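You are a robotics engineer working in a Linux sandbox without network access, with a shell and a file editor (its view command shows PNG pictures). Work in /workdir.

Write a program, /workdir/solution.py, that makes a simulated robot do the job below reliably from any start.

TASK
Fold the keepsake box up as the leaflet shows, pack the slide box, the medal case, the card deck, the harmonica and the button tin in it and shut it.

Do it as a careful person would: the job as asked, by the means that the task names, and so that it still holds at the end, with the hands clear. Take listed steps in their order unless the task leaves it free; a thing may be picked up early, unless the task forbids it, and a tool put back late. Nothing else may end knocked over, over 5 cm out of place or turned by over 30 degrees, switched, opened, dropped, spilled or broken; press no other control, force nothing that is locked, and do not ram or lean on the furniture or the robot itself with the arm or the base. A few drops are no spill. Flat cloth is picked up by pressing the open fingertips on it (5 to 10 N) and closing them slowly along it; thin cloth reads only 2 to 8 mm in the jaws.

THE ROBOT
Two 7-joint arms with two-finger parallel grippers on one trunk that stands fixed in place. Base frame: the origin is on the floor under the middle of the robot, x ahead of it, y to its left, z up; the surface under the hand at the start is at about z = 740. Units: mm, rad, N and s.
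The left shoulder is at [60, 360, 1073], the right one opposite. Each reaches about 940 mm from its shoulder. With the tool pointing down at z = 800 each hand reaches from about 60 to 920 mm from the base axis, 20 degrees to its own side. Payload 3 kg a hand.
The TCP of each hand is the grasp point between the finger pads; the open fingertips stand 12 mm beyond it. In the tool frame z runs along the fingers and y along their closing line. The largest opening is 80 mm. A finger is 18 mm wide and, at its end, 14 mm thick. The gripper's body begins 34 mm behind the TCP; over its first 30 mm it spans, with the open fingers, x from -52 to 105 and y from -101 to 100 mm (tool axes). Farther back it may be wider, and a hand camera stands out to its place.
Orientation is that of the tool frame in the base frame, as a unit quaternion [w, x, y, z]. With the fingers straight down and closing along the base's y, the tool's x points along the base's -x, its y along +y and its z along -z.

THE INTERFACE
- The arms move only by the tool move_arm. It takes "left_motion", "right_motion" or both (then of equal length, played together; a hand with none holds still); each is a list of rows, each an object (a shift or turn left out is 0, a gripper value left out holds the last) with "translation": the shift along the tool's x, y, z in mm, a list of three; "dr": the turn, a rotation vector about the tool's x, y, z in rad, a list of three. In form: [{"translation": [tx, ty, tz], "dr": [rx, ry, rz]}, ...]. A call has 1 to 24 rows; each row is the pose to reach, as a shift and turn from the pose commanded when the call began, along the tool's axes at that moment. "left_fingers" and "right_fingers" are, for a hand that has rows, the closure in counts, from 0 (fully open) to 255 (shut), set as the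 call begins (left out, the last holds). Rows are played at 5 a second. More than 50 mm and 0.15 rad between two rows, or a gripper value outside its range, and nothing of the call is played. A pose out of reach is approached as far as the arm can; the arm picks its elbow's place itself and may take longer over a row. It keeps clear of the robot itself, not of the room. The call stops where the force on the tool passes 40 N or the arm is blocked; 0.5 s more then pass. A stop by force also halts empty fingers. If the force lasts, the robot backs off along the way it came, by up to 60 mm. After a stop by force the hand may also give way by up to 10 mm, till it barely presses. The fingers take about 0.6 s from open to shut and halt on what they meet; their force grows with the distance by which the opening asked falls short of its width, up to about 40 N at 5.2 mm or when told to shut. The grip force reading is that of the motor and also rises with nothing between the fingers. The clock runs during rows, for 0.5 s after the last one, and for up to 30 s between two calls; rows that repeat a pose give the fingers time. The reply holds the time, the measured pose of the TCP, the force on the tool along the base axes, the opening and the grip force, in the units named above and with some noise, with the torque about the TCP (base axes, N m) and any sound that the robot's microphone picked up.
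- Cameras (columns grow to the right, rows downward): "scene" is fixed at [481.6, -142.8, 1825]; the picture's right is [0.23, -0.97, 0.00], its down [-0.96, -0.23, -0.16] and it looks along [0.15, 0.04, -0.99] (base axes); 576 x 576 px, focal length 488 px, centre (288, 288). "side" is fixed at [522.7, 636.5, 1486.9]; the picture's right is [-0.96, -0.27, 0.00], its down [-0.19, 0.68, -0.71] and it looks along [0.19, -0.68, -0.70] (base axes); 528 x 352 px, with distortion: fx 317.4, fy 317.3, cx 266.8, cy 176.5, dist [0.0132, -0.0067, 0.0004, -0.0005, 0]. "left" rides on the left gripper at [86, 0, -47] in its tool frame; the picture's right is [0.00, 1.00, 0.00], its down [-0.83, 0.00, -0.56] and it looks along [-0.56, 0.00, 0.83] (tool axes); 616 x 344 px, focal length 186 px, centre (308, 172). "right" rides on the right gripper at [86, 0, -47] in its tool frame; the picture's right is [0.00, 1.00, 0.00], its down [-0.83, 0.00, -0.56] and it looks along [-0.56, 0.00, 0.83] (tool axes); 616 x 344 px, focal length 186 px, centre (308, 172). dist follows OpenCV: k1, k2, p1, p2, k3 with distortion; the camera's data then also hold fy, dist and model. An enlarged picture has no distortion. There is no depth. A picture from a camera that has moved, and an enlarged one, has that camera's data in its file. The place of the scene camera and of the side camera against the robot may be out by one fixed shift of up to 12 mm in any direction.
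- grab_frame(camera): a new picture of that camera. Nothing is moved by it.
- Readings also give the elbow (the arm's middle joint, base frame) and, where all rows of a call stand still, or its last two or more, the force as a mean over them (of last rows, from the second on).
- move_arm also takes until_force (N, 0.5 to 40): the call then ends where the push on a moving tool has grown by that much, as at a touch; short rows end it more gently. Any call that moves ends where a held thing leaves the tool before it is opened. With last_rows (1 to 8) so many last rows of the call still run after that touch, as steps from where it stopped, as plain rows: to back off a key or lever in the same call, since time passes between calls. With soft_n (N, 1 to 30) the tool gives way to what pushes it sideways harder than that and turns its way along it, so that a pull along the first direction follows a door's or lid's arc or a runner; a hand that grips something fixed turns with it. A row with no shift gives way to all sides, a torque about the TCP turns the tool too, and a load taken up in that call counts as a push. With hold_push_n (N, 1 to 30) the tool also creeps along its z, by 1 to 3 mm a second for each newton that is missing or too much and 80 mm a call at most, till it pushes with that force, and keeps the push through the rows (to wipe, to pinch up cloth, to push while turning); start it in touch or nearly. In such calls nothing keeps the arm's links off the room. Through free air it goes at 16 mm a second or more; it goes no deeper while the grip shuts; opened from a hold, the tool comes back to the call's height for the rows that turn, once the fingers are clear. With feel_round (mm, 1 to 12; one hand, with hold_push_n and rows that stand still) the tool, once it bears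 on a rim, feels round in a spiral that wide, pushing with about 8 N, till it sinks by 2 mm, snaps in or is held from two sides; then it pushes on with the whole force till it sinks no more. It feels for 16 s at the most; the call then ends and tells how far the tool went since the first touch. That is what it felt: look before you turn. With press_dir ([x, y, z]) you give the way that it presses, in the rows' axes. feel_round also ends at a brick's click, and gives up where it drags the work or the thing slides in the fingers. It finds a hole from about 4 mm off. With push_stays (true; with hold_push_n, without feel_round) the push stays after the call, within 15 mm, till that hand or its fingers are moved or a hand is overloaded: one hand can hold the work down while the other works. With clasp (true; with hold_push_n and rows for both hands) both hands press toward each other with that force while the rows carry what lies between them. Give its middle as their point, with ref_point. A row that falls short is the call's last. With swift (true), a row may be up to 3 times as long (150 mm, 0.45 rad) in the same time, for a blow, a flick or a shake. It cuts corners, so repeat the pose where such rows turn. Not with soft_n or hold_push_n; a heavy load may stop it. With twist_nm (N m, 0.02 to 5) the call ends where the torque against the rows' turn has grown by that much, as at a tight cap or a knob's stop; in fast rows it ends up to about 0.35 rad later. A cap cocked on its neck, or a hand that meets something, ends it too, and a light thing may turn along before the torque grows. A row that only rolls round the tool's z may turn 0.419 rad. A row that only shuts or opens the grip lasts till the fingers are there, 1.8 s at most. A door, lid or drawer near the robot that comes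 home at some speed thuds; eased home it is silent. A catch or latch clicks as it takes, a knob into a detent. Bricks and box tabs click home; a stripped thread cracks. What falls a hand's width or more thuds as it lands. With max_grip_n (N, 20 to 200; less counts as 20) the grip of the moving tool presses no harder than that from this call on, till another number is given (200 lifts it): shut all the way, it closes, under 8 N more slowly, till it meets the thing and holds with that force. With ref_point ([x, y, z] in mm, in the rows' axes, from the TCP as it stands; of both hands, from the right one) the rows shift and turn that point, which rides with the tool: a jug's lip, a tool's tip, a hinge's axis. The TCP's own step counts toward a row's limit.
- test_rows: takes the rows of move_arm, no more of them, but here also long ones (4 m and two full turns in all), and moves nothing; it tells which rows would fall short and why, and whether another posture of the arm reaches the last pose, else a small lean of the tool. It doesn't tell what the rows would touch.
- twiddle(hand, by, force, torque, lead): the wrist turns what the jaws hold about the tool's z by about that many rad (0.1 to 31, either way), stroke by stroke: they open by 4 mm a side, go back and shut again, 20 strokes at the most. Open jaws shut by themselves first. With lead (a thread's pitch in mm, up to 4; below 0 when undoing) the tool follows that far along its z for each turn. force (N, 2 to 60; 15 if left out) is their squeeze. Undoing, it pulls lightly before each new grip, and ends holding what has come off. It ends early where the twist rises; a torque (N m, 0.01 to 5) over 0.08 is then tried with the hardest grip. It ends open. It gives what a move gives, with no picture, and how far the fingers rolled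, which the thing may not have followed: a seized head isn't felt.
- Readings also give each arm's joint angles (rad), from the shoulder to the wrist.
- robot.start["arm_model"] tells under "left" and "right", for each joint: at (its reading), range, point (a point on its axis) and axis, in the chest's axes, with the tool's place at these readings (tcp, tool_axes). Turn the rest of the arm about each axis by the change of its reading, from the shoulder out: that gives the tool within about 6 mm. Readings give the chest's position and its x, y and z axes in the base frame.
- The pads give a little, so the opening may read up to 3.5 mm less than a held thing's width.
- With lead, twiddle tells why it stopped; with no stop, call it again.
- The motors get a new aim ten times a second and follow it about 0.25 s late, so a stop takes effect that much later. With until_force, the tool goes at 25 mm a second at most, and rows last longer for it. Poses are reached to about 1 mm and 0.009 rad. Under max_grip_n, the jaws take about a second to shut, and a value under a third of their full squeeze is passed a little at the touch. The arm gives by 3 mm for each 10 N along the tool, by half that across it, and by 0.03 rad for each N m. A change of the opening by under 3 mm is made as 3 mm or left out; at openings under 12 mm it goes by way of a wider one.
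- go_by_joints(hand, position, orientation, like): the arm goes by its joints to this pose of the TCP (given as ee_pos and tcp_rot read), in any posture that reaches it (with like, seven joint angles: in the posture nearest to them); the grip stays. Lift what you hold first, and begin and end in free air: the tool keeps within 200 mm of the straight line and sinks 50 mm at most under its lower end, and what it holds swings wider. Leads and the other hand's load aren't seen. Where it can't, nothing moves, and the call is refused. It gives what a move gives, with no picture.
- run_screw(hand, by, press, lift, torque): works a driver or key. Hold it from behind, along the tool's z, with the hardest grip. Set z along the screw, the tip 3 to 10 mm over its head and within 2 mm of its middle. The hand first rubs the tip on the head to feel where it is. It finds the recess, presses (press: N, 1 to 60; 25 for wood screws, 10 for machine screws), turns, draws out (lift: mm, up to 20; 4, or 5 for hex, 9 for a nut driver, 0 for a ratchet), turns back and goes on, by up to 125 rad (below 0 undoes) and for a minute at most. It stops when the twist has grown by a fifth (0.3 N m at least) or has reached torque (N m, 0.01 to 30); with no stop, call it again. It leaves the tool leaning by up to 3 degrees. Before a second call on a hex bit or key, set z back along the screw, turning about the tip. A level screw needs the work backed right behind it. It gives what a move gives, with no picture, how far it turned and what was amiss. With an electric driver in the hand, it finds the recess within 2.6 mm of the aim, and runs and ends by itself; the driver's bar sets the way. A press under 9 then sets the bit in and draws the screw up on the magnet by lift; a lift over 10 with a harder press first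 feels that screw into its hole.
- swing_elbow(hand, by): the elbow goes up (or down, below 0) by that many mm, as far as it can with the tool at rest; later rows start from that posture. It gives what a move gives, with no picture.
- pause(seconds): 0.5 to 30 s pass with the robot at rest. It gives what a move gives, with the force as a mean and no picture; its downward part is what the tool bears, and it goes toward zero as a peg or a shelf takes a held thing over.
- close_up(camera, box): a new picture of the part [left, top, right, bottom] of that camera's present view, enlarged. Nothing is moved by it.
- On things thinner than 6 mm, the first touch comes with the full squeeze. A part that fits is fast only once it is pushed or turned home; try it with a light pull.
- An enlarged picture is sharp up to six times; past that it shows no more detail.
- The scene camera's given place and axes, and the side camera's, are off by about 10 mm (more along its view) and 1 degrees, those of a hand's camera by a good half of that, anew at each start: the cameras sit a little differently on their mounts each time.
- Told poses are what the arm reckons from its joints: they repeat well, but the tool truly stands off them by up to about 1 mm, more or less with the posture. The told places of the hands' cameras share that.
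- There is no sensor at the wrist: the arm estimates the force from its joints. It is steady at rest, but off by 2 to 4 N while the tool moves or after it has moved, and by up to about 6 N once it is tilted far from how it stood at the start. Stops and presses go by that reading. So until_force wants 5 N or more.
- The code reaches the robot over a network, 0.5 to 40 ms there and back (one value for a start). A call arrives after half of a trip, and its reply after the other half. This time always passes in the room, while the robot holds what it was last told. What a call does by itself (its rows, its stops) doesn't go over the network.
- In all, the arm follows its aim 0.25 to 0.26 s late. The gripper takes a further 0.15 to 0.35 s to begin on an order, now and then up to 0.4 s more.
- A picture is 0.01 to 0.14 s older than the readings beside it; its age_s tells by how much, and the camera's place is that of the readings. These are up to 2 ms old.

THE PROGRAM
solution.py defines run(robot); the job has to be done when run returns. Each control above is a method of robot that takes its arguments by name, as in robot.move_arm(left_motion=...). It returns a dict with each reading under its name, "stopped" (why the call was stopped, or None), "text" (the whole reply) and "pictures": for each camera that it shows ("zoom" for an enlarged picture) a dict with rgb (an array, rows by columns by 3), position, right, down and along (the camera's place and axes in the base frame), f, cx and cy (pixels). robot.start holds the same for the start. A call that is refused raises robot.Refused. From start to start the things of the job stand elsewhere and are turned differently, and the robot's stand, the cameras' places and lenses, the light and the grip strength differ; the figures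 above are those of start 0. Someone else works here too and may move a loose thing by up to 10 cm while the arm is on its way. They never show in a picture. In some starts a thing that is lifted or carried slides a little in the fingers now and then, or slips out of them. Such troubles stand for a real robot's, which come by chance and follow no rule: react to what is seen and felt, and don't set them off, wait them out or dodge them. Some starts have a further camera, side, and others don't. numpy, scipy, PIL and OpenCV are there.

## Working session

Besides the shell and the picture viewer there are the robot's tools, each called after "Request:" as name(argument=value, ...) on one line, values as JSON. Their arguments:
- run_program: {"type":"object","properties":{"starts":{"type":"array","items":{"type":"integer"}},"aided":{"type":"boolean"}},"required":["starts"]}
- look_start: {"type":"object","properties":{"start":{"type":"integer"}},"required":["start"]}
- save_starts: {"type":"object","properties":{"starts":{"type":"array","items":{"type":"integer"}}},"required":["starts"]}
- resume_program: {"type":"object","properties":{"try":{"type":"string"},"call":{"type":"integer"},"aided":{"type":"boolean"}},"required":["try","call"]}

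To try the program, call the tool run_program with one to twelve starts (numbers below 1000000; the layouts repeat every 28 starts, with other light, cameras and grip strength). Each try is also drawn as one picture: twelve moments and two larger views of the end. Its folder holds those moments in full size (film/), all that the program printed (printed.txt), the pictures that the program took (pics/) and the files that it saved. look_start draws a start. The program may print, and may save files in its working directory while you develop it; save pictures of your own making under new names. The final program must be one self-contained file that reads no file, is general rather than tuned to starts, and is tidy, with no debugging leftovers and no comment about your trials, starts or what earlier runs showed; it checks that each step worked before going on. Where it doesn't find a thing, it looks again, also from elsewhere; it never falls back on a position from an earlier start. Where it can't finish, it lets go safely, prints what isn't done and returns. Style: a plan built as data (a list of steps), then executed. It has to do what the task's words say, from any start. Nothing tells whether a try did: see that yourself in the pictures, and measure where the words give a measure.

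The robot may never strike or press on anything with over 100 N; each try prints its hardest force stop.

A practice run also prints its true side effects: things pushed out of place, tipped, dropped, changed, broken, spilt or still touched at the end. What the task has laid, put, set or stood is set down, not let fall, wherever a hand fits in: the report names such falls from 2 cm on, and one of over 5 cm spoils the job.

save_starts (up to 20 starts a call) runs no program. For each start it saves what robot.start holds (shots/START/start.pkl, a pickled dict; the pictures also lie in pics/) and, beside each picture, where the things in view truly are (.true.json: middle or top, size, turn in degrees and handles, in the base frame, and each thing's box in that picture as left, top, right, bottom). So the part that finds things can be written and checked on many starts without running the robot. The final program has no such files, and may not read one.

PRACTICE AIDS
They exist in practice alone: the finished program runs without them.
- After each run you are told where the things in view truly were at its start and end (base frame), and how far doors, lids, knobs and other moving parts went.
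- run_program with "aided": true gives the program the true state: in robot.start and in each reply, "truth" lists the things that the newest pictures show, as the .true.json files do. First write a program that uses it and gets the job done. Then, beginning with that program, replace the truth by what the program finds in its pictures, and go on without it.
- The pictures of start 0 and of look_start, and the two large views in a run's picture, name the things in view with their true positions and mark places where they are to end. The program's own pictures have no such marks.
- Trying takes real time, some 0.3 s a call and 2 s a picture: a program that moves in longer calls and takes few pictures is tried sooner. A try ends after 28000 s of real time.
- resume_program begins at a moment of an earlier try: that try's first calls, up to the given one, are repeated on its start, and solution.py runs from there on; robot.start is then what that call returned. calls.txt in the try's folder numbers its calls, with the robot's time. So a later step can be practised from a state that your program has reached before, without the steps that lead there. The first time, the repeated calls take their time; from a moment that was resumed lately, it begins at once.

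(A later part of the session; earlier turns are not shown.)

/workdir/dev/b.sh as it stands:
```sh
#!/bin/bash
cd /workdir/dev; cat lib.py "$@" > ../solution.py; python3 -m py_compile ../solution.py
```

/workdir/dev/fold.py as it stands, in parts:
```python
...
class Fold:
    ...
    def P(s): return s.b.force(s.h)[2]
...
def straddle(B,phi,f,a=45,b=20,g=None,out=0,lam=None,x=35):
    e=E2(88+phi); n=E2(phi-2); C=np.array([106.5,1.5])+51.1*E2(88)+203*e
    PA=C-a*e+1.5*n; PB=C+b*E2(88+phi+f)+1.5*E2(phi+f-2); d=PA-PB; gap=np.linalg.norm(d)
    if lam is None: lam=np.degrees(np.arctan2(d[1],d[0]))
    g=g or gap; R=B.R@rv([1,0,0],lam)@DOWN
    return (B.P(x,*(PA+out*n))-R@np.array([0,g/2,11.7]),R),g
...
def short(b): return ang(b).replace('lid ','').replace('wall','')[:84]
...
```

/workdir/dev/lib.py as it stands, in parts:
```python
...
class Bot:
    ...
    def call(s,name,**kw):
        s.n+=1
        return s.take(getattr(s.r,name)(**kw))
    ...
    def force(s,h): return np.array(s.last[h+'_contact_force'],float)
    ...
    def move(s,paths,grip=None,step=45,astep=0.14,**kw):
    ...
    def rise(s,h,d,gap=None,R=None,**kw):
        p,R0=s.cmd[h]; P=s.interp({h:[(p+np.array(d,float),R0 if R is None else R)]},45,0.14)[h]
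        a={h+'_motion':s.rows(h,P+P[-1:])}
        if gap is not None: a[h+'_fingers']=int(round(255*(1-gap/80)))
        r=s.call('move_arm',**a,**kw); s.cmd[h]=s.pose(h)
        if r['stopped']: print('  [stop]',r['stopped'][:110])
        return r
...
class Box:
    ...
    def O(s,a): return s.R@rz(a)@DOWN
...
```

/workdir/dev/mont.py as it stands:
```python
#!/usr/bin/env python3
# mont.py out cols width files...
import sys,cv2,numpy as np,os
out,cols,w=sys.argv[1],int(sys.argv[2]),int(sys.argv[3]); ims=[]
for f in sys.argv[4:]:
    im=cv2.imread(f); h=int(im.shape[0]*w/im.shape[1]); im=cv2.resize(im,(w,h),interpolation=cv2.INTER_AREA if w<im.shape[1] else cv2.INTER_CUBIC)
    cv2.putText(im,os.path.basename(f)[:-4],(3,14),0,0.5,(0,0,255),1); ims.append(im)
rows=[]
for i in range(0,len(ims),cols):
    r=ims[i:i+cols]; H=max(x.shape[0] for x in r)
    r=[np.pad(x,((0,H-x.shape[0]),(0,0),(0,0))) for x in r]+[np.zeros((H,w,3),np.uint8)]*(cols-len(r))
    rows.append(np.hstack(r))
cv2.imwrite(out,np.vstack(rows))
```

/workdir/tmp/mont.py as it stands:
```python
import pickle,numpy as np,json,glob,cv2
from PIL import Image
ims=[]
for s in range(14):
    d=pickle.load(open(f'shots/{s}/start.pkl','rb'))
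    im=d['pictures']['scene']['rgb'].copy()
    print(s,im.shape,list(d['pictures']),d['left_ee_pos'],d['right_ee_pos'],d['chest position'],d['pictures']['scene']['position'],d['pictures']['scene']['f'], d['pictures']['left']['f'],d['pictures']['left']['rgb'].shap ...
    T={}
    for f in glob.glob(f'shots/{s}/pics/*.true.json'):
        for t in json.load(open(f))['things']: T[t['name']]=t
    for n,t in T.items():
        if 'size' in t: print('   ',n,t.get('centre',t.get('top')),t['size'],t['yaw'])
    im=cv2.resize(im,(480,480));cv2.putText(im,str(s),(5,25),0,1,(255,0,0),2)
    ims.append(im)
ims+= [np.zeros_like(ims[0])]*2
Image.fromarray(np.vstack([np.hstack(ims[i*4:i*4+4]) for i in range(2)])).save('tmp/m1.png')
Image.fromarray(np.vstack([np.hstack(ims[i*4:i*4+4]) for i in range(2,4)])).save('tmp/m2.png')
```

Request:
resume_program(try="077_start10", call=1060, aided=true)

```text
start 10: the program ran to its end; ended at 1568 s after 46 calls; force stops 0; side effects: keep box flap is still touched; picture: runs/078_start10/film.png
truly, at the start (base frame, mm): keepsake box middle [622.0, -43.0, 741.0], turned -4.0 degrees; slide box middle [656.0, 464.0, 750.0], turned 52.0 degrees; keepsake box inside top [622.0, -42.0, 743.0], turned -4.0 degrees; medal case middle [811.0, 419.0, 750.0], turned -10.0 degrees; card deck middle [537.0, -503.0, 749.0], turned -175.0 degrees; harmonica middle [652.0, -360.0, 749.0], turned 114.0 degrees; button tin middle [883.0, -291.0, 750.0], turned -138.0 degrees; keepsake box inner wall middle [607.0, -232.0, 741.0], turned to 0.0 degrees (shut 90.0, open 0.0); keepsake box left front ear middle [485.0, -166.0, 741.0], turned to -0.0 degrees (shut 90.0, open 0.0); keepsake box wall top middle [610.0, -204.0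, 741.0], turned to -0.0 degrees (shut 90.0, open 0.0); keepsake box left back ear middle [505.0, 97.0, 741.0], turned to 0.0 degrees (shut 90.0, open 0.0); keepsake box back wall middle [632.0, 88.0, 741.0], turned to -0.0 degrees (shut 90.0, open 0.0); keepsake box front wall middle [612.0, -175.0, 741.0], turned to -0.0 degrees (shut 90.0, open 0.0); keepsake box left lid wing middle [524.0, 227.0, 741.0], turned to 0.0 degrees (shut 90.0, open 0.0); keepsake box lid middle [641.0, 215.0, 741.0], turned to 0.0 degrees (shut 90.0, open 0.0); keepsake box left side middle [495.0, -34.0, 741.0], turned to 0.0 degrees (shut 90.0, open 0.0)
truly, at the end (base frame, mm): keepsake box middle [600.0, -336.0, 741.0], turned 0.0 degrees; slide box middle [641.0, -361.0, 753.0], turned -91.0 degrees; medal case middle [642.0, -278.0, 753.0], turned -89.0 degrees; card deck middle [563.0, -359.0, 752.0], turned 180.0 degrees; harmonica middle [564.0, -255.0, 752.0], turned 179.0 degrees; button tin middle [558.0, -298.0, 753.0], turned -50.0 degrees; keepsake box lid flap middle [600.0, -358.0, 959.0], turned to -43.6 degrees (shut 90.0, open 0.0); keepsake box lid middle [600.0, -288.0, 865.0], turned to 57.1 degrees (shut 90.0, open 0.0); keepsake box right lid wing middle [697.0, -305.0, 853.0], turned to 89.2 degrees (shut 90.0, open 0.0); keepsake box left lid wing middle [503.0, -305.0, 853.0], turned to 91.7 degrees (shut 90.0, open 0.0); keepsake box wall top middle [600.0, -440.0, 793.0], turned to 84.3 degrees (shut 90.0, open 0.0); keepsake box right side middle [702.0, -336.0, 767.0], turned to 89.3 degrees (shut 90.0, open 0.0); keepsake box inner wall middle [600.0, -436.0, 768.0], turned to 94.8 degrees (shut 90.0, open 0.0); keepsake box front wall middle [600.0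, -443.0, 767.0], turned to 89.5 degrees (shut 90.0, open 0.0); keepsake box right front ear middle [672.0, -440.0, 767.0], turned to 89.6 degrees (shut 90.0, open 0.0); keepsake box right back ear middle [673.0, -232.0, 767.0], turned to 88.6 degrees (shut 90.0, open 0.0)
truly, parts that move: keepsake box inner wall turns from 90 (shut) to 0 (open) degrees: 0 at the start, 0 to 94.8 on the way, 94.8 at the end; keepsake box left front ear turns from 90 (shut) to 0 (open) degrees: -0 at the start, -0 to -0 on the way, -0 at the end; keepsake box wall top turns from 90 (shut) to 0 (open) degrees: -0 at the start, -0 to 86.6 on the way, 84.3 at the end; keepsake box left back ear turns from 90 (shut) to 0 (open) degrees: 0 at the start, 0 to 90 on the way, 89.3 at the end; keepsake box back wall turns from 90 (shut) to 0 (open) degrees: -0 at the start, -0 to 90.5 on the way, 80.5 at the end; keepsake box front wall turns from 90 (shut) to 0 (open) degrees: -0 at the start, -0 to 89.5 on the way, 89.5 at the end; keepsake box left lid wing turns from 90 (shut) to 0 (open) degrees: 0 at the start, 0 to 94.5 on the way, 91.7 at the end; keepsake box lid turns from 90 (shut) to 0 (open) degrees: 0 at the start, 0 to 92.8 on the way, 57.1 at the end
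id
32 [ 3  2 -1] [-3  1 -1] 631 -192 741 0 0 | lidflap=43 Lbackear=90 Llidwing=94 lid=28 back=90 Rlidwing=92 Lsi
CALL 19 [ 2  2 -1] [-2  1 -1] 631 -192 741 0 0 | lidflap=43 back=90 Rbackear=90 Lbackear=90 lid=28 Rlidwing=92 Rsi
68 [ 0  1 -1] [-2  0 -1] 631 -192 741 0 0 | lidflap=43 back=90 Rbackear=90 top=84 lid=65 inner=95 front=90 Rf
(70, 62) [-1 -3  5] [-1  2 -2] 631 -192 741 0 0 | back=85 lidflap=38 Rbackear=89 top=84 lid=70 Lbackear=89 inner=95
(70, 46) [-1 -9 10] [-2  6 -2] 632 -189 741 0 0 | back=84 lidflap=40 Rbackear=89 top=84 lid=69 Lbackear=89 Rlidwing
(75, 46) [ 0 -9 10] [-2  6 -2] 632 -189 741 0 0 | back=85 lidflap=41 Rbackear=89 top=84 inner=95 lid=74 front=90 Rf
(79, 47) [ 0 -8  9] [-2  8 -2] 632 -188 741 0 0 | back=86 lidflap=40 Rbackear=89 top=84 inner=95 front=90 Rfrontear
(82, 47) [ 0 -7  8] [-2  7 -2] 632 -188 741 0 0 | back=86 lidflap=40 Rbackear=89 top=84 inner=95 front=90 Rfrontear
(83.5, 48) [-1 -7  8] [-1  8 -2] 632 -187 741 0 0 | back=86 lidflap=39 Rbackear=89 top=84 inner=95 front=90 Rfrontear
open [ 0 -3  6] [-1  7 -2] 632 -187 741 0 0 | back=87 lidflap=35 top=84 Rbackear=89 inner=95 front=90 Rfrontear
CALL 29 [1 0 0] [-1  2  0] 631 -189 741 0 0 | back=89 lidflap=34 Rbackear=90 top=84 lid=68 inner=95 Lbackear=90
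80 [  0 -10   3] [ 1 10 -3] 608 -176 741 -5 0 | lidflap=-84 Rbackear=89 top=84 back=87 inner=95 front=90 Rfronte
70 [  0 -16   4] [ 0 13 -3] 608 -175 741 -4 0 | lidflap=-90 Rbackear=89 top=84 back=87 inner=95 front=90 Rfronte
64 [ -1 -16   3] [ 1 14 -2] 607 -175 741 -4 0 | lidflap=-92 Rbackear=89 top=84 back=87 inner=95 front=90 Rfronte
59 [ -1 -15   1] [ 0 14 -2] 607 -174 741 -4 0 | lidflap=-93 top=84 Rbackear=89 inner=95 back=87 front=90 Rfronte
56 [ -1 -14   1] [ 0 14 -2] 607 -174 741 -4 0 | lidflap=-94 top=84 Rbackear=90 inner=95 front=90 back=88 Rfronte
54 [ -2 -14   4] [ 0 14 -2] 607 -174 741 -4 0 | lidflap=-94 top=84 Rbackear=90 inner=95 front=90 back=88 Rfronte
52.5 [ -3 -14   6] [ 0 14 -2] 607 -174 741 -4 0 | lidflap=-94 top=84 Rbackear=90 inner=95 front=90 back=88 Rfronte
51 [ -4 -14   8] [ 0 14 -2] 607 -174 741 -4 0 | lidflap=-94 top=84 Rbackear=90 inner=95 front=90 back=88 Rfronte
up [ 1  1 -2] [-1  0 -2] 599 -332 741 0 0 | lidflap=-44 lid=53 Rlidwing=89 Rbackear=89 Llidwing=92 back=80 to
clear [ 1  1 -4] [ 0  0 -1] 600 -336 741 0 0 | lidflap=-44 lid=57 Rlidwing=89 Llidwing=92 top=84 Rside=89 inner=
end [ 1  1 -3] [ 0  0 -1] 600 -336 741 0 0 | lidflap=-44 lid=57 Rlidwing=89 Llidwing=92 top=84 Rside=89 inner=
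```

```bash
cd /workdir; head -14 runs/078_start10/printed.txt | cut -c1-200
```

```text
CALL 1 630 -189 741 0 0 | walltop=84 innerwall=95 frontwall=90 Rfrontear=90 Rside=89 Lside=89 lidflap=57 Rbackear=86 Lbackear=86
3.0 [ 1 -1 -1] [ 0  0 -1] 630 -187 741 0 0 | lidflap=70 lid=2 Llidwing=94 Rlidwing=92 back=14 Lbackear=86 Rbac
30 [0 1 0] [ 0  0 -1] 630 -186 742 0 0 | lidflap=56 lid=8 Llidwing=94 Rlidwing=92 back=33 Lbackear=86 Rbac
50 [-1  1 -2] [ 0  0 -1] 630 -185 742 0 0 | lidflap=50 lid=12 Llidwing=94 Rlidwing=92 back=49 Lbackear=86 Rba
70 [ 0  1 -2] [-1  0 -1] 630 -184 743 0 1 | lidflap=44 lid=12 Llidwing=94 Rlidwing=92 back=69 Lbackear=88 Rba
88 [ 2  2 -2] [-1  1 -1] 631 -189 744 0 1 | lidflap=41 lid=12 Llidwing=94 Rlidwing=92 back=86 Lbackear=89 Lsi
backed [ 1  3 -4] [-3  0 -1] 631 -192 744 0 1 | lidflap=42 Llidwing=94 lid=10 Lbackear=89 back=87 Lside=89 Rbacke
let go [ 1  2 -2] [-3  1 -1] 631 -192 741 0 0 | lidflap=43 Llidwing=94 lid=9 Lbackear=89 back=86 Lside=89 Rbackea
CALL 14 [ 1  3 -1] [-3  1 -1] 631 -192 741 0 0 | Llidwing=94 lidflap=43 lid=9 Lbackear=89 back=86 Lside=89 Rbackea
astride [-1  2 -1] [-3  1  0] 631 -192 741 0 0 | lidflap=43 Llidwing=94 lid=9 Lbackear=89 back=86 Rlidwing=92 Lsid
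32 [ 3  2 -1] [-3  1 -1] 631 -192 741 0 0 | lidflap=43 Lbackear=90 Llidwing=94 lid=28 back=90 Rlidwing=92 Lsi
CALL 19 [ 2  2 -1] [-2  1 -1] 631 -192 741 0 0 | lidflap=43 back=90 Rbackear=90 Lbackear=90 lid=28 Rlidwing=92 Rsi
68 [ 0  1 -1] [-2  0 -1] 631 -192 741 0 0 | lidflap=43 back=90 Rbackear=90 top=84 lid=65 inner=95 front=90 Rf
(70, 62) [-1 -3  5] [-1  2 -2] 631 -192 741 0 0 | back=85 lidflap=38 Rbackear=89 top=84 lid=70 Lbackear=89 inner=95
```

```bash
cd /workdir
cat > dev/e31.py <<'E'
def run(robot):
    b=Bot(robot); h,k='right','left'
    def say(t): print(t,np.round(b.force(h)).astype(int),np.round(b.force(k)).astype(int),short(b))
    b.call('grab_frame',camera='side'); B=Box(b)
    S=lambda phi,**kw:straddle(B,phi,105,g=80,**kw)[0]
    b.move({h:[S(x,a=25,lam=-10) for x in (40,48,56,62,68,73)]},step=12); b.call('grab_frame',camera='side'); say(73)
    for phi,f in ((73,15),(73,35),(73,55),(73,75),(73,92),(74,108),(78,106),(81,104),(83,101)):
        q,g=straddle(B,phi,f,b=22); b.move({h:[q]*2},{h:g},step=10,astep=0.06); say((phi,f,round(g)))
    q,g=straddle(B,83,101,b=22,g=g+8); b.move({h:[q]*3},{h:g}); say('open'); b.rise(h,[0,0,45]); say('CALL %d'%b.n); b.call('grab_frame',camera='side')
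    R=B.O(0); b.move({h:[(B.P(0,-60,140),R)]},{h:0})
    for z in (80,70,64,59,56,54,52.5,51):
        b.move({h:[(B.P(0,-60,z+11.7),R)]},step=6); say(z)
        if b.force(h)[2]>12: break
    b.call('pause',seconds=4); b.rise(h,[0,0,150]); say('up'); b.rise(k,[0,60,0]); b.rise(k,[0,100,150]); b.call('grab_frame',camera='side'); say('clear'); b.call('pause',seconds=20); b.call('grab_frame',camera='scene'); say('end')
E
dev/b.sh fold.py e31.py
```

```text
(no output)
```

Request:
resume_program(try="078_start10", call=1079, aided=true)

```text
start 10: the program ran to its end; ended at 1571 s after 31 calls; force stops 0; side effects: none; picture: runs/079_start10/film.png
truly, at the start (base frame, mm): keepsake box middle [622.0, -43.0, 741.0], turned -4.0 degrees; slide box middle [656.0, 464.0, 750.0], turned 52.0 degrees; keepsake box inside top [622.0, -42.0, 743.0], turned -4.0 degrees; medal case middle [811.0, 419.0, 750.0], turned -10.0 degrees; card deck middle [537.0, -503.0, 749.0], turned -175.0 degrees; harmonica middle [652.0, -360.0, 749.0], turned 114.0 degrees; button tin middle [883.0, -291.0, 750.0], turned -138.0 degrees; keepsake box inner wall middle [607.0, -232.0, 741.0], turned to 0.0 degrees (shut 90.0, open 0.0); keepsake box left front ear middle [485.0, -166.0, 741.0], turned to -0.0 degrees (shut 90.0, open 0.0); keepsake box wall top middle [610.0, -204.0, 741.0], turned to -0.0 degrees (shut 90.0, open 0.0); keepsake box left back ear middle [505.0, 97.0, 741.0], turned to 0.0 degrees (shut 90.0, open 0.0); keepsake box back wall middle [632.0, 88.0, 741.0], turned to -0.0 degrees (shut 90.0, open 0.0); keepsake box front wall middle [612.0, -175.0, 741.0], turned to -0.0 degrees (shut 90.0, open 0.0); keepsake box left lid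 wing middle [524.0, 227.0, 741.0], turned to 0.0 degrees (shut 90.0, open 0.0); keepsake box lid middle [641.0, 215.0, 741.0], turned to 0.0 degrees (shut 90.0, open 0.0); keepsake box left side middle [495.0, -34.0, 741.0], turned to 0.0 degrees (shut 90.0, open 0.0)
truly, at the end (base frame, mm): keepsake box middle [631.0, -191.0, 741.0], turned 0.0 degrees; keepsake box inside top [631.0, -189.0, 743.0], turned 0.0 degrees; medal case middle [675.0, -141.0, 753.0], turned -90.0 degrees; harmonica middle [595.0, -117.0, 752.0], turned 180.0 degrees; keepsake box wall top middle [632.0, -294.0, 793.0], turned to 84.3 degrees (shut 90.0, open 0.0); keepsake box lid middle [631.0, -184.0, 790.0], turned to 93.7 degrees (shut 90.0, open 0.0); keepsake box inner wall middle [632.0, -290.0, 768.0], turned to 94.8 degrees (shut 90.0, open 0.0); keepsake box lid flap middle [632.0, -286.0, 767.0], turned to 86.1 degrees (shut 90.0, open 0.0); keepsake box front wall middle [632.0, -297.0, 767.0], turned to 89.5 degrees (shut 90.0, open 0.0); keepsake box left lid wing middle [536.0, -187.0, 770.0], turned to 93.9 degrees (shut 90.0, open 0.0); keepsake box right lid wing middle [728.0, -186.0, 770.0], turned to 91.6 degrees (shut 90.0, open 0.0); keepsake box left side middle [530.0, -191.0, 767.0], turned to 89.5 degrees (shut 90.0, open 0.0); keepsake box right side middle [733.0, -190.0, 767.0], turned to 89.5 degrees (shut 90.0, open 0.0); keepsake box back wall middle [631.0, -83.0, 767.0], turned to 87.6 degrees (shut 90.0, open 0.0); keepsake box right back ear middle [704.0, -87.0, 767.0], turned to 89.6 degrees (shut 90.0, open 0.0); keepsake box left back ear middle [557.0, -88.0, 767.0], turned to 89.6 degrees (shut 90.0, open 0.0)
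truly, parts that move: keepsake box inner wall turns from 90 (shut) to 0 (open) degrees: 0 at the start, 0 to 94.8 on the way, 94.8 at the end; keepsake box left front ear turns from 90 (shut) to 0 (open) degrees: -0 at the start, -0 to -0 on the way, -0 at the end; keepsake box wall top turns from 90 (shut) to 0 (open) degrees: -0 at the start, -0 to 84.4 on the way, 84.3 at the end; keepsake box left back ear turns from 90 (shut) to 0 (open) degrees: 0 at the start, 0 to 90 on the way, 89.6 at the end; keepsake box back wall turns from 90 (shut) to 0 (open) degrees: -0 at the start, -0 to 90.5 on the way, 87.6 at the end; keepsake box front wall turns from 90 (shut) to 0 (open) degrees: -0 at the start, -0 to 89.5 on the way, 89.5 at the end; keepsake box left lid wing turns from 90 (shut) to 0 (open) degrees: 0 at the start, 0 to 94.5 on the way, 93.9 at the end; keepsake box lid turns from 90 (shut) to 0 (open) degrees: 0 at the start, 0 to 93.7 on the way, 93.7 at the end
, 15, 67) [-2  0 -3] [-2  1 -2] 631 -192 741 0 0 | back=90 lidflap=43 Rbackear=90 top=84 lid=71 inner=95 Lbackear=90
(73, 35, 65) [ 1  0 -2] [-2  1 -1] 631 -192 741 0 0 | back=90 lidflap=43 Rbackear=90 top=84 lid=71 inner=95 front=90 Lb
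(73, 55, 62) [0 1 0] [-2  1 -1] 631 -192 741 0 0 | back=90 lidflap=56 Rbackear=90 top=84 lid=72 inner=95 front=90 Rl
(73, 75, 57) [0 1 0] [-2  1 -1] 631 -192 741 0 0 | back=86 lidflap=65 Rbackear=89 top=84 lid=76 inner=95 front=90 Lb
(73, 92, 51) [-1  0  0] [-2  2 -2] 631 -191 741 0 0 | back=86 lidflap=81 Rbackear=89 top=84 lid=76 inner=95 front=90 Rl
(74, 108, 46) [ 1 -1  2] [-2  2 -1] 631 -191 741 0 0 | back=86 lidflap=95 Rbackear=89 top=84 inner=95 lid=77 front=90 Rl
(78, 106, 46) [1 0 0] [-2  2 -1] 631 -191 741 0 0 | back=86 lidflap=96 Rbackear=89 top=84 inner=95 front=90 lid=81 Rl
(81, 104, 47) [-1  0  1] [-2  2 -1] 631 -190 741 0 0 | back=87 lidflap=94 Rbackear=89 top=84 inner=95 front=90 lid=83 Rl
(83, 101, 48) [-1  0  0] [-2  2 -1] 631 -190 741 0 0 | back=87 lidflap=92 top=84 Rbackear=89 inner=95 front=90 lid=85 Rl
open [-1  2  0] [-2  2 -1] 631 -190 741 0 0 | back=87 lidflap=91 top=84 Rbackear=89 inner=95 front=90 lid=85 Lb
CALL 14 [ 0  2 -2] [-2  1 -1] 631 -191 741 0 0 | back=87 Rbackear=89 lidflap=91 top=84 inner=95 front=90 Lbackear=
80 [-1  1  0] [-2  1 -1] 631 -191 741 0 0 | back=87 lidflap=91 Rbackear=89 top=84 inner=95 lid=85 front=90 Lb
70 [-2  1 -1] [-2  0 -1] 631 -191 741 0 0 | back=87 lidflap=90 top=84 Rbackear=89 inner=95 front=90 lid=88 Lb
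64 [0 0 1] [-2  1 -1] 631 -191 741 0 0 | back=87 top=84 lidflap=89 Rbackear=89 inner=95 front=90 lid=90 Lb
59 [0 0 1] [-2  1 -1] 631 -191 741 0 0 | back=87 top=84 lidflap=88 Rbackear=89 inner=95 front=90 lid=91 Lb
56 [0 0 1] [-2  1 -2] 631 -191 741 0 0 | back=88 top=84 lidflap=88 Rbackear=90 inner=95 front=90 lid=92 Lb
54 [-1  0  1] [-2  0 -2] 631 -191 741 0 0 | back=88 top=84 lidflap=87 Rbackear=90 inner=95 front=90 lid=92 Lb
52.5 [0 0 1] [-2  0 -1] 631 -191 741 0 0 | back=88 top=84 lidflap=87 Rbackear=90 inner=95 front=90 lid=93 Lb
51 [0 0 1] [-2  1 -1] 631 -191 741 0 0 | back=88 top=84 lidflap=86 inner=95 Rbackear=90 front=90 lid=94 Lb
up [-1  2 -3] [-2  0 -1] 631 -191 741 0 0 | back=88 Rbackear=90 Lbackear=90 lid=94 Rlidwing=92 Rside=90 top=8
clear [-1  2 -2] [-1 -1 -1] 631 -191 741 0 0 | top=84 lid=94 inner=95 lidflap=86 front=90 Llidwing=94 Rlidwing=9
end [-1  2 -2] [-1 -1 -1] 631 -191 741 0 0 | top=84 lid=94 inner=95 lidflap=86 front=90 Llidwing=94 Rlidwing=9
```

```bash
cd /workdir
python3 -c "
from PIL import Image
a=Image.open('runs/079_start10/film.png'); a.crop((0,600,1280,1000)).save('tmp/v.png')"
```

```text
(no output)
```

View /workdir/tmp/v.png

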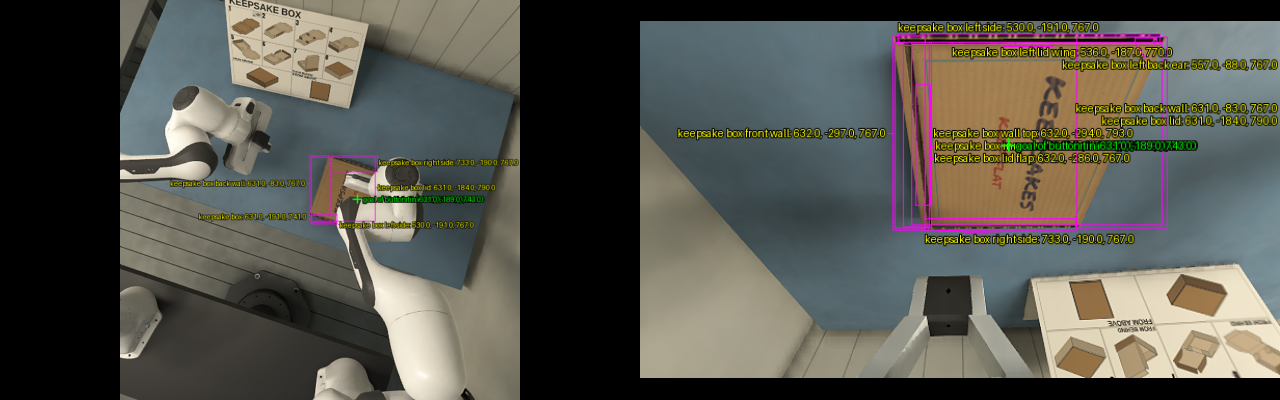

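```bash
cd /workdir; for r in 046 049 051 052 053 060 061; do d=$(ls -d runs/${r}_* | head -1); echo == $d; sed -n '/^def run/,$p' $d/solution.py; done
```

```text
== runs/046_start10
def run(robot):
    b=Bot(robot); b.k=2.5; h='right'
    b.rise(h,[0,0,60]); b.go(h,[550,-330,930],DOWN); b.call('grab_frame',camera='scene'); B=Box(b)
    hold(b,'left',B,0,240,90)
    for n in ('right side','left side'): over(b,h,B,n,158,[0,-1,0])
    snap(b,'side')
== runs/049_start10
def run(robot):
    b=Bot(robot); b.k=2.5; h='right'
    b.call('grab_frame',camera='left'); B=Box(b)
    for sx in (1,-1): ear(b,'left',B,sx,1,152)
    b.go('left',B.P(0,260,160)); b.rise('right',[0,0,110]); b.call('grab_frame',camera='scene'); B=Box(b)
    hold(b,'left',B,0,220,90)
    b.call('grab_frame',camera='right')
    for sx in (1,-1): ear(b,'right',B,sx,-1,145)
    b.go('right',B.P(0,-300,160)); b.rise('left',[0,0,110]); b.call('grab_frame',camera='scene'); B=Box(b); print('CALL',b.n)
    hold(b,'left',B,0,85,90,P=28)
    front1(b,'right',B); print('CALL',b.n)
    b.rise(h,[0,-40,70])
    front2(b,h,B); snap(b,'right')
== runs/051_start10
def run(robot):
    b=Bot(robot); b.k=2.5; h='right'
    b.call('grab_frame',camera='scene'); B=Box(b)
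    F=Fold(b,h,'inner wall',[-1,0,0])
    b.move({h:[F.H.pose(38,80,0,110)]},{h:80}); b.call('grab_frame',camera=h);F.locate()
    F.lift2(); print(fr(b))
    b.rise(h,[0,-100,60]); B=Box(b)
    hold(b,'left',B,0,85,90,P=28)
    front1(b,'right',B); print('CALL',b.n)
    b.rise(h,[0,-40,70])
    front2(b,h,B); snap(b,'right')
== runs/052_start10
def run(robot):
    b=Bot(robot); b.k=2.5; h='right'
    b.call('grab_frame',camera='scene'); B=Box(b); print(fr(b))
    front1b(b,h,B,b.A('inner wall')+b.A('wall top')); print('CALL',b.n)
    b.rise(h,[0,-60,10])
    front2(b,h,B); snap(b,'right')
== runs/053_start10
def run(robot):
    b=Bot(robot); b.k=2.5; h='right'
    b.call('grab_frame',camera='scene'); B=Box(b); print(fr(b))
    b.rise(h,[0,-60,10])
    front2(b,h,B); snap(b,'right')
    b.move({h:[b.cmd[h]]*4},{h:30});print(fr(b))
== runs/060_start10
def run(robot):
    b=Bot(robot); b.k=2.5; h='right'; b.strict=False
    b.call('grab_frame',camera=h)
    def pr(t): print(t,round(b.pose(h)[0][2]-752,1),fr(b),b.force(h),b.force('left')[:2],b.gap(h),b.last[h+'_finger_force'],extra(b))
    pr('start')
    for k in range(8):
        p,R=b.cmd[h]; b.go(h,p+[-0.5,0.5,-2.5]); pr('down')
        if b.force(h)[2]>29: break
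    b.call('pause',seconds=3);pr('wait')
    p,R=b.cmd[h]; b.move({h:[(p+[0,0,0.3*b.force(h)[2]],R)]*4},{h:40});pr('open'); b.rise(h,[0,0,90]); snap(b,'right')
== runs/061_start10
def run(robot):
    b=Bot(robot); b.k=2.5; h='right'; b.strict=False
    b.call('grab_frame',camera=h)
    def pr(t): print(t,round(b.pose(h)[0][2]-752,1),fr(b),b.force(h),b.force('left')[:2],b.gap(h),b.last[h+'_finger_force'],extra(b))
    pr('start'); B=Box(b); R=B.R@DOWN
    b.move({h:[(tcp(B.P(0,-103,30),R),R),(tcp(B.P(0,-103,11),R),R)]},{h:30});pr('at')
    for k in range(10):
        p,R=b.cmd[h]; b.go(h,p+[-0.5,0.3,-2.5]); pr('down')
        if b.force(h)[2]>29: break
    b.call('pause',seconds=3);pr('wait')
    b.rise(h,[0,0,90]); snap(b,'right')
```

```bash
cd /workdir; for r in 054 055 056 057 058 059; do d=$(ls -d runs/${r}_* | head -1); echo == $d $(wc -l < $d/calls.txt); sed -n '/^def run/,$p' $d/solution.py | tail -n +4 | cut -c1-220; done; for r in 053 058 059 060 061; do d=$(ls -d runs/${r}_* | head -1); echo == $d; cut -c1-130 $d/printed.txt | head -34; done
```

```text
== runs/054_start10 515
    b.move({h:[b.cmd[h]]*4},{h:12}); b.move({h:[b.cmd[h]]*4},{h:9});print(fr(b),b.gap(h),b.last[h+'_finger_force'])
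    for k in range(8):
        p,R=b.cmd[h]; b.go(h,p-[0,0,3]); print(round(b.pose(h)[0][2]-752,1),fr(b),b.force(h),b.gap(h),b.last[h+'_finger_force'],extra(b))
        if b.force(h)[2]>25: break
    b.rise(h,[0,0,3]);b.move({h:[b.cmd[h]]*4},{h:40});print(fr(b)); b.rise(h,[0,0,90]); snap(b,'right'); snap(b,'side')
== runs/055_start10 517
    def pr(t): print(t,round(b.pose(h)[0][2]-752,1),fr(b),b.force(h),b.gap(h),b.last[h+'_finger_force'],extra(b))
    b.move({h:[b.cmd[h]]*4},{h:14}); pr('open')
    for k in range(8):
        p,R=b.cmd[h]; b.go(h,p-[0,0,3]); pr('down')
        if b.force(h)[2]>15: break
    b.move({h:[b.cmd[h]]*6},{h:0}); pr('shut')
    for k in range(3):
        if b.force(h)[2]>25: break
        p,R=b.cmd[h]; b.go(h,p-[0,0,2]); pr('down')
    b.rise(h,[0,0,3]);b.move({h:[b.cmd[h]]*4},{h:40});print(fr(b)); b.rise(h,[0,0,90]); snap(b,'right'); snap(b,'side')
== runs/056_start10 519
    def pr(t): print(t,round(b.pose(h)[0][2]-752,1),fr(b),b.force(h),b.gap(h),b.last[h+'_finger_force'],extra(b))
    p,R=b.cmd[h]; b.move({h:[(p+[0,4,0],R)]*4},{h:20}); pr('open')
    p,R=b.cmd[h]; b.go(h,p-[0,0,7]); pr('down')
    for k in range(7):
        p,R=b.cmd[h]; b.go(h,p+[0,0.8,-2.5]); pr('down')
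        if b.force(h)[2]>28: break
    for g in (17,14,11,0):
        p,R=b.cmd[h]; b.move({h:[(p-[0,1.5,0],R)]*5},{h:g}); pr('shut')
    b.rise(h,[0,0,3]);b.move({h:[b.cmd[h]]*4},{h:40});print(fr(b)); b.rise(h,[0,0,90]); snap(b,'right')
== runs/057_start10 518
    def pr(t): print(t,round(b.pose(h)[0][2]-752,1),fr(b),b.force(h),b.force('left')[:2],b.gap(h),b.last[h+'_finger_force'],extra(b))
    p,R=b.cmd[h]; b.move({h:[(p+[0,4,0],R)]*4},{h:20}); pr('open')
    p,R=b.cmd[h]; b.go(h,p-[0,0,7]); pr('down')
    for k in range(4):
        p,R=b.cmd[h]; b.go(h,p+[-1,1.2,-4.3]); pr('down')
        if b.force(h)[2]>27: break
    b.call('pause',seconds=3)
    p,R=b.cmd[h]; b.go(h,p+[1,-3,0.45*(b.force(h)[2]-14)]); pr('up')
    for g in (15,0):
        p,R=b.cmd[h]; b.move({h:[(p-[0,2.5,0],R)]*5},{h:g}); pr('shut')
    for k in range(5):
        p,R=b.cmd[h]; b.go(h,p+[-0.5,0,-2.5]); pr('down')
        if b.force(h)[2]>28: break
    p,R=b.cmd[h]; b.move({h:[(p+[0,0,0.3*b.force(h)[2]],R)]*4},{h:40});pr('open'); b.rise(h,[0,0,90]); snap(b,'right')
== runs/058_start10 515
    def pr(t): print(t,round(b.pose(h)[0][2]-752,1),fr(b),b.force(h),b.force('left')[:2],b.gap(h),b.last[h+'_finger_force'],extra(b))
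    p,R=b.cmd[h]; b.move({h:[(p+[0,1,0],R)]*4},{h:13.5}); pr('open')
    p,R=b.cmd[h]; b.go(h,p-[0,0,7]); pr('down')
    for k in range(5):
        p,R=b.cmd[h]; b.go(h,p+[-1,1.2,-4.3]); pr('down')
        if b.force(h)[2]>24: break
    b.call('pause',seconds=3)
    pr('wait')
    for g in (0,):
        p,R=b.cmd[h]; b.move({h:[(p-[0,3,-2],R)]*5},{h:g}); pr('shut')
    for k in range(5):
        p,R=b.cmd[h]; b.go(h,p+[-0.5,0,-2.5]); pr('down')
        if b.force(h)[2]>28: break
    p,R=b.cmd[h]; b.move({h:[(p+[0,0,0.3*b.force(h)[2]],R)]*4},{h:40});pr('open'); b.rise(h,[0,0,90]); snap(b,'right')
== runs/059_start10 523
    def pr(t): print(t,round(b.pose(h)[0][2]-752,1),fr(b),b.force(h),b.force('left')[:2],b.gap(h),b.last[h+'_finger_force'],extra(b))
    pr('start')
    for k in range(3):
        if b.force(h)[2]<13: break
        p,R=b.cmd[h]; b.go(h,p+[0,-1,0.4*(b.force(h)[2]-10)]); pr('ease')
    p,R=b.cmd[h]; b.move({h:[(p-[0,2.5,0],R)]*6},{h:10}); pr('shut')
    for k in range(6):
        p,R=b.cmd[h]; b.go(h,p+[-0.5,0,-2.5]); pr('down')
        if b.force(h)[2]>28: break
    p,R=b.cmd[h]; b.move({h:[(p+[0,0,0.3*b.force(h)[2]],R)]*4},{h:40});pr('open'); b.rise(h,[0,0,90]); snap(b,'right')
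== runs/053_start10
48/nan+35
(50, 45) 50/2+45 [ 2  0 -1] g51.8/0 [-9.0, 741.0] s88,86 e86,84 []
(70, 46) 64/4+53 [ 1  0 -2] g51.8/0 [-9.0, 741.0] s88,86 e87,84 []
(86, 48) 73/5+63 [0 2 0] g51.8/0 [-9.0, 741.0] s88,86 e88,84 []
(88, 62) 74/7+77 [0 1 0] g51.8/0 [-9.0, 741.0] s88,86 e88,84 []
(89, 76) 90/6+70 [ 0 -1  2] g35.1/1 [-9.0, 741.0] s88,86 e90,84 []
(89, 90) 90/8+80 [2 1 3] g38.3/1 [-9.0, 741.0] s88,86 e90,84 []
(89, 105) 90/9+94 [0 0 2] g35.6/0 [-9.0, 741.0] s88,86 e90,84 []
(89, 120) 90/11+105 [0 0 3] g31.9/0 [-9.0, 741.0] s88,86 e90,84 []
(90, 135) 90/11+117 [0 0 4] g29.4/2 [-9.0, 741.0] s88,86 e90,84 []
(90, 143) 90/14+130 [ 2 -2  4] g21.9/11 [-9.0, 741.0] s88,86 e90,84 []
  [stop] 17 stopped in row 1 (right hand): the held thing left the tool; the commanded pose is now the measured one
(90, 150) 90/16+131 [0 2 2] g24.6/2 [-9.0, 741.0] s88,87 e90,84 []
(90, 156) 90/17+132 [3 5 3] g23.0/4 [-9.0, 741.0] s88,87 e90,84 []
(90, 162) 90/22+132 [2 7 1] g20.8/10 [-9.0, 741.0] s88,88 e90,84 []
(90, 168) 90/32+129 [2 6 5] g17.8/6 [-9.0, 741.0] s88,88 e90,84 []
(90, 174) 90/44+125 [2 5 3] g14.0/4 [-9.0, 741.0] s89,88 e90,84 []
(90, 180) 90/50+124 [1 5 4] g11.3/9 [-9.0, 741.0] s89,88 e90,84 []
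91/57+122 8.9 ['left_mean force[-1.69, -0.11, 27.53]', 'right_mean force[-0.13, 2.71, 2.63]']
#25 snap [636.0, -9.0, 741.0] 0.0 0 {'inner wall': 121.9, 'front wall': 90.6, 'wall top': 57.1, 'left front ear': 90.0, 'left back
89/44+117
== runs/058_start10
open 20.1 90/50+123 [0.8 2.5 1.4] [-1.8 -0.2] 14.6 1.6 []
down 13.1 90/50+123 [0.  3.6 2. ] [-1.8 -0.2] 14.6 1.6 []
down 11.7 90/51+122 [-2.   0.3  7.6] [-1.4 -0.1] 14.3 1.8 []
down 11.5 90/53+120 [-1.6 -1.6 13.9] [-1.1 -0.3] 14.3 0.4 []
down 10.7 90/61+112 [-3.4 -4.1 22.3] [-0.5 -0.6] 14.6 4.3 []
down 9.9 90/68+105 [-3.  -5.8 29. ] [-2.2  0.8] 15.1 5.4 []
wait 9.6 90/71+102 [-2.6 -5.6 28.2] [-2.3  1. ] 15.4 6.3 []
shut 9.6 89/71+103 [ 1.2 -1.5 23.4] [-2.9  1.1] 13.8 24.1 []
down 9.6 89/71+103 [ 0.  -2.1 27.2] [-2.6  1.1] 13.8 24.0 []
down 9.6 89/71+103 [-2.9 -3.2 33.4] [-1.8  1. ] 13.8 23.9 []
open 9.9 89/71+104 [ 4.7  0.5 12.7] [-3.3  1.6] 39.7 0.1 []
#14 snap [636.0, -9.0, 741.0] 0.0 0 {'inner wall': 77.2, 'wall top': 38.3, 'left back ear': 88.4, 'right back ear': 86.2, 'front w
== runs/059_start10
start 9.9 90/71+102 [-2.6 -5.6 28.2] [-2.3  1. ] 15.4 6.2 []
ease 9.9 89/71+102 [ 0.7 -2.4 15.7] [-3.   1.2] 14.6 4.3 []
ease 10.1 89/71+102 [ 5.6 -0.4  8.9] [-3.7  1.3] 14.6 5.0 []
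shut 17.3 90/63+117 [-0.8  3.9 -4. ] [-3.3  0.5] 9.2 3.3 []
down 17.3 90/63+117 [-0.5  2.8  0.5] [-3.1  0.5] 9.2 3.5 []
down 16.3 90/63+117 [-1.   2.3  3.2] [-3.   0.6] 9.2 3.4 []
down 13.8 90/62+117 [0.1 3.1 3.3] [-2.7  0.5] 9.2 3.1 []
down 11.6 90/62+118 [0.7 2.9 3.9] [-2.8  0.3] 9.2 3.7 []
down 10.8 90/62+118 [-0.9  2.   7.6] [-2.4  0.2] 9.2 2.7 []
down 10.8 90/62+117 [-2.9  1.  13.3] [-2.2  0.2] 9.2 3.4 []
open 11.2 89/60+102 [-0.4  0.   5.3] [-2.5  0.3] 40.5 0.3 []
#14 snap [636.0, -9.0, 741.0] 0.0 0 {'inner wall': 77.2, 'wall top': 37.5, 'left back ear': 88.4, 'right back ear': 86.2, 'left si
== runs/060_start10
start 10.8 90/62+117 [-2.9  1.  13.3] [-2.2  0.2] 9.2 3.0 []
down 10.6 90/64+115 [-0.9 -0.5 16.4] [-2.2  0. ] 9.2 3.4 []
down 9.8 90/70+109 [-3.6 -1.4 22.2] [-1.8 -0.1] 9.7 4.9 []
down 9.3 90/78+102 [-4.9 -4.4 24.7] [-1.5  0.1] 9.2 23.9 []
down 9.3 90/78+102 [-3.4 -5.5 28.3] [-1.3  0. ] 9.2 24.0 []
down 9.3 90/78+102 [-6.3 -6.8 34.8] [-1.  0.] 9.2 24.0 []
wait 9.2 90/78+102 [-5.9 -6.5 34.5] [-0.8  0.1] 9.5 24.4 []
open 9.1 90/79+100 [ 3.4 -1.3 13.2] [-2.4  0.7] 39.4 0.2 []
#10 snap [636.0, -9.0, 741.0] 0.0 0 {'wall top': 72.5, 'inner wall': 106.3, 'front wall': 89.7, 'left back ear': 88.4, 'right back
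== runs/061_start10
start 91.3 90/72+106 [0.3 1.4 0.5] [-0.2 -0.2] 39.4 0.0 []
at 11.0 90/72+107 [ 1.2  1.  -0.3] [-0.3 -0.5] 30.5 0.2 []
down 9.7 90/72+107 [1.  0.7 1.2] [ 0.1 -1. ] 30.5 0.1 []
down 9.6 90/72+107 [-1.5 -0.2  7.5] [ 0.2 -0.6] 30.5 0.2 []
down 9.3 90/74+105 [ 0.1 -0.5 10.5] [ 0.  -0.8] 30.5 0.1 []
down 8.8 90/79+100 [-2.2 -1.2 14.4] [ 0.7 -0.7] 30.5 0.0 []
down 8.8 90/79+100 [-1.1 -1.1 18. ] [ 0.7 -0.9] 30.5 0.1 ['heard:click, click']
down 8.6 90/80+100 [-4.  -4.2 24.7] [ 1.5 -1. ] 30.5 0.0 []
down 8.2 90/84+97 [-6.3 -5.6 28.1] [ 2.1 -1.4] 30.5 0.1 []
down 8.0 91/88+93 [-5.2 -6.  32.5] [ 2.1 -1. ] 30.5 0.0 []
wait 7.9 91/88+92 [-5.1 -5.7 31.9] [ 1.7 -1. ] 30.5 0.1 []
#13 snap [636.0, -9.0, 741.0] 0.0 0 {'wall top': 86.9, 'inner wall': 92.3, 'front wall': 89.4, 'left back ear': 88.4, 'right back 
```

```bash
cd /workdir
python3 - <<'E'
import pickle,json,glob,numpy as np
for s in list(range(14)):
    d=pickle.load(open(f'shots/{s}/start.pkl','rb'))
    T={}
    for f in glob.glob(f'shots/{s}/pics/*.true.json'):
        j=json.load(open(f)); j=j if isinstance(j,list) else j.get('things',j)
        for t in j: T[t['name']]=t
    g=lambda n:(f"{T[n]['centre'][0]:.0f},{T[n]['centre'][1]:.0f}" if n in T else '?')
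    P=d['pictures']
    print(s,g('keepsake box'),T['keepsake box']['yaw'],'|',*[g(n) for n in ('slide box','medal case','card deck','harmonica','button tin')],'|',[(k[:2],int(v['f']),v['rgb'].shape[1],'D' if 'dist' in v else '') for k,v in P.items()],np.round(d['chest position']).tolist(),np.round(P['scene']['position']).astype(int).tolist())
print({k:(v if k!='rgb' else 0) for k,v in P['left'].items()}); print([k for k in d])
E
python3 dev/mont.py tmp/m.png 4 400 $(for s in 0 1 2 3 4 5 6 7 8 9 11 12 13 29 33 37; do echo shots/$s/pics/*_left.png; done)
```

```text
0 678,-171 12.0 | 614,346 750,326 568,-459 729,-497 844,-459 | [('sc', 487, 576, ''), ('ri', 186, 616, ''), ('le', 186, 616, ''), ('si', 317, 528, 'D')] [0.0, 0.0, 1073.0] [482, -143, 1825]
1 689,-36 12.0 | 917,278 760,401 915,-325 703,-341 820,-409 | [('sc', 615, 576, ''), ('ri', 186, 616, ''), ('le', 186, 616, ''), ('si', 445, 528, 'D')] [0.0, -0.0, 1073.0] [490, -72, 1984]
2 610,-154 26.0 | 736,324 879,244 602,-518 862,-377 717,-435 | [('sc', 457, 576, ''), ('ri', 186, 616, ''), ('le', 186, 616, ''), ('si', 473, 528, 'D')] [-0.0, 0.0, 1073.0] [715, -60, 1855]
3 671,14 -13.0 | 556,502 727,562 598,-293 734,-314 853,-152 | [('sc', 576, 576, ''), ('ri', 186, 616, ''), ('le', 186, 616, ''), ('si', 325, 528, 'D')] [0.0, 0.0, 1073.0] [862, 236, 1823]
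4 668,-31 21.0 | 533,497 787,420 508,-417 592,-393 616,-288 | [('sc', 472, 576, ''), ('ri', 186, 616, ''), ('le', 186, 616, ''), ('si', 473, 528, 'D')] [-0.0, 0.0, 1073.0] [437, -165, 1911]
5 604,-97 -6.0 | 520,317 684,371 502,-373 858,-383 606,-476 | [('sc', 560, 576, ''), ('ri', 186, 616, ''), ('le', 186, 616, ''), ('si', 473, 528, 'D')] [-0.0, -0.0, 1073.0] [672, -80, 1842]
6 662,-60 18.0 | 568,487 788,392 542,-384 697,-488 748,-371 | [('sc', 512, 576, ''), ('ri', 186, 616, ''), ('le', 186, 616, ''), ('si', 328, 528, 'D')] [-0.0, 0.0, 1073.0] [429, -65, 1873]
7 644,-73 -16.0 | 607,364 882,461 563,-369 747,-418 903,-253 | [('sc', 502, 576, ''), ('ri', 186, 616, ''), ('le', 186, 616, ''), ('si', 403, 528, 'D')] [-0.0, 0.0, 1073.0] [433, 6, 1899]
8 633,-10 8.0 | 917,392 715,524 579,-421 792,-394 554,-308 | [('sc', 527, 576, ''), ('ri', 186, 616, ''), ('le', 186, 616, ''), ('si', 295, 528, 'D')] [0.0, -0.0, 1073.0] [418, -145, 1879]
9 686,-140 17.0 | 682,366 798,274 608,-513 704,-427 855,-440 | [('sc', 530, 576, ''), ('ri', 186, 616, ''), ('le', 186, 616, ''), ('si', 429, 528, 'D')] [0.0, 0.0, 1073.0] [406, -348, 1852]
10 622,-43 -4.0 | 656,464 811,419 537,-503 652,-360 883,-291 | [('sc', 511, 576, ''), ('ri', 186, 616, ''), ('le', 186, 616, ''), ('si', 473, 528, 'D')] [0.0, -0.0, 1073.0] [437, -114, 1932]
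11 648,-28 12.0 | 778,350 816,471 936,-364 667,-432 753,-316 | [('sc', 456, 576, ''), ('ri', 186, 616, ''), ('le', 186, 616, ''), ('si', 473, 528, 'D')] [0.0, -0.0, 1073.0] [744, -239, 1837]
12 708,6 -173.0 | 570,421 722,385 524,-358 511,-193 907,-398 | [('sc', 495, 576, ''), ('ri', 186, 616, ''), ('le', 186, 616, ''), ('si', 473, 528, 'D')] [0.0, -0.0, 1073.0] [412, 194, 1852]
13 662,-2 4.0 | 644,477 775,505 663,-400 857,-293 776,-458 | [('sc', 430, 576, ''), ('ri', 186, 616, ''), ('le', 186, 616, ''), ('si', 291, 528, 'D')] [-0.0, 0.0, 1073.0] [363, 56, 1854]
{'position': array([ 569.3,  216.1, 1072.5]), 'right': array([-9.e-04,  1.e+00,  7.e-04]), 'down': array([8.265e-01, 4.000e-04, 5.630e-01]), 'along': array([ 0.563 ,  0.0011, -0.8265]), 'f': 186.4, 'cx': 308.0, 'cy': 172.0, 'age_s': 0.039, 'rgb': 0}
['stopped', 'text', 'time_s', 'left_ee_pos', 'left_tcp_rot', 'left_contact_force', 'left_wrist_torque', 'left_finger_gap', 'left_finger_force', 'left_joint angles', 'left_elbow', 'right_ee_pos', 'right_tcp_rot', 'right_contact_force', 'right_wrist_torque', 'right_finger_gap', 'right_finger_force', 'right_joint angles', 'right_elbow', 'chest position', 'chest axes', 'pictures', 'arm_model']
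```

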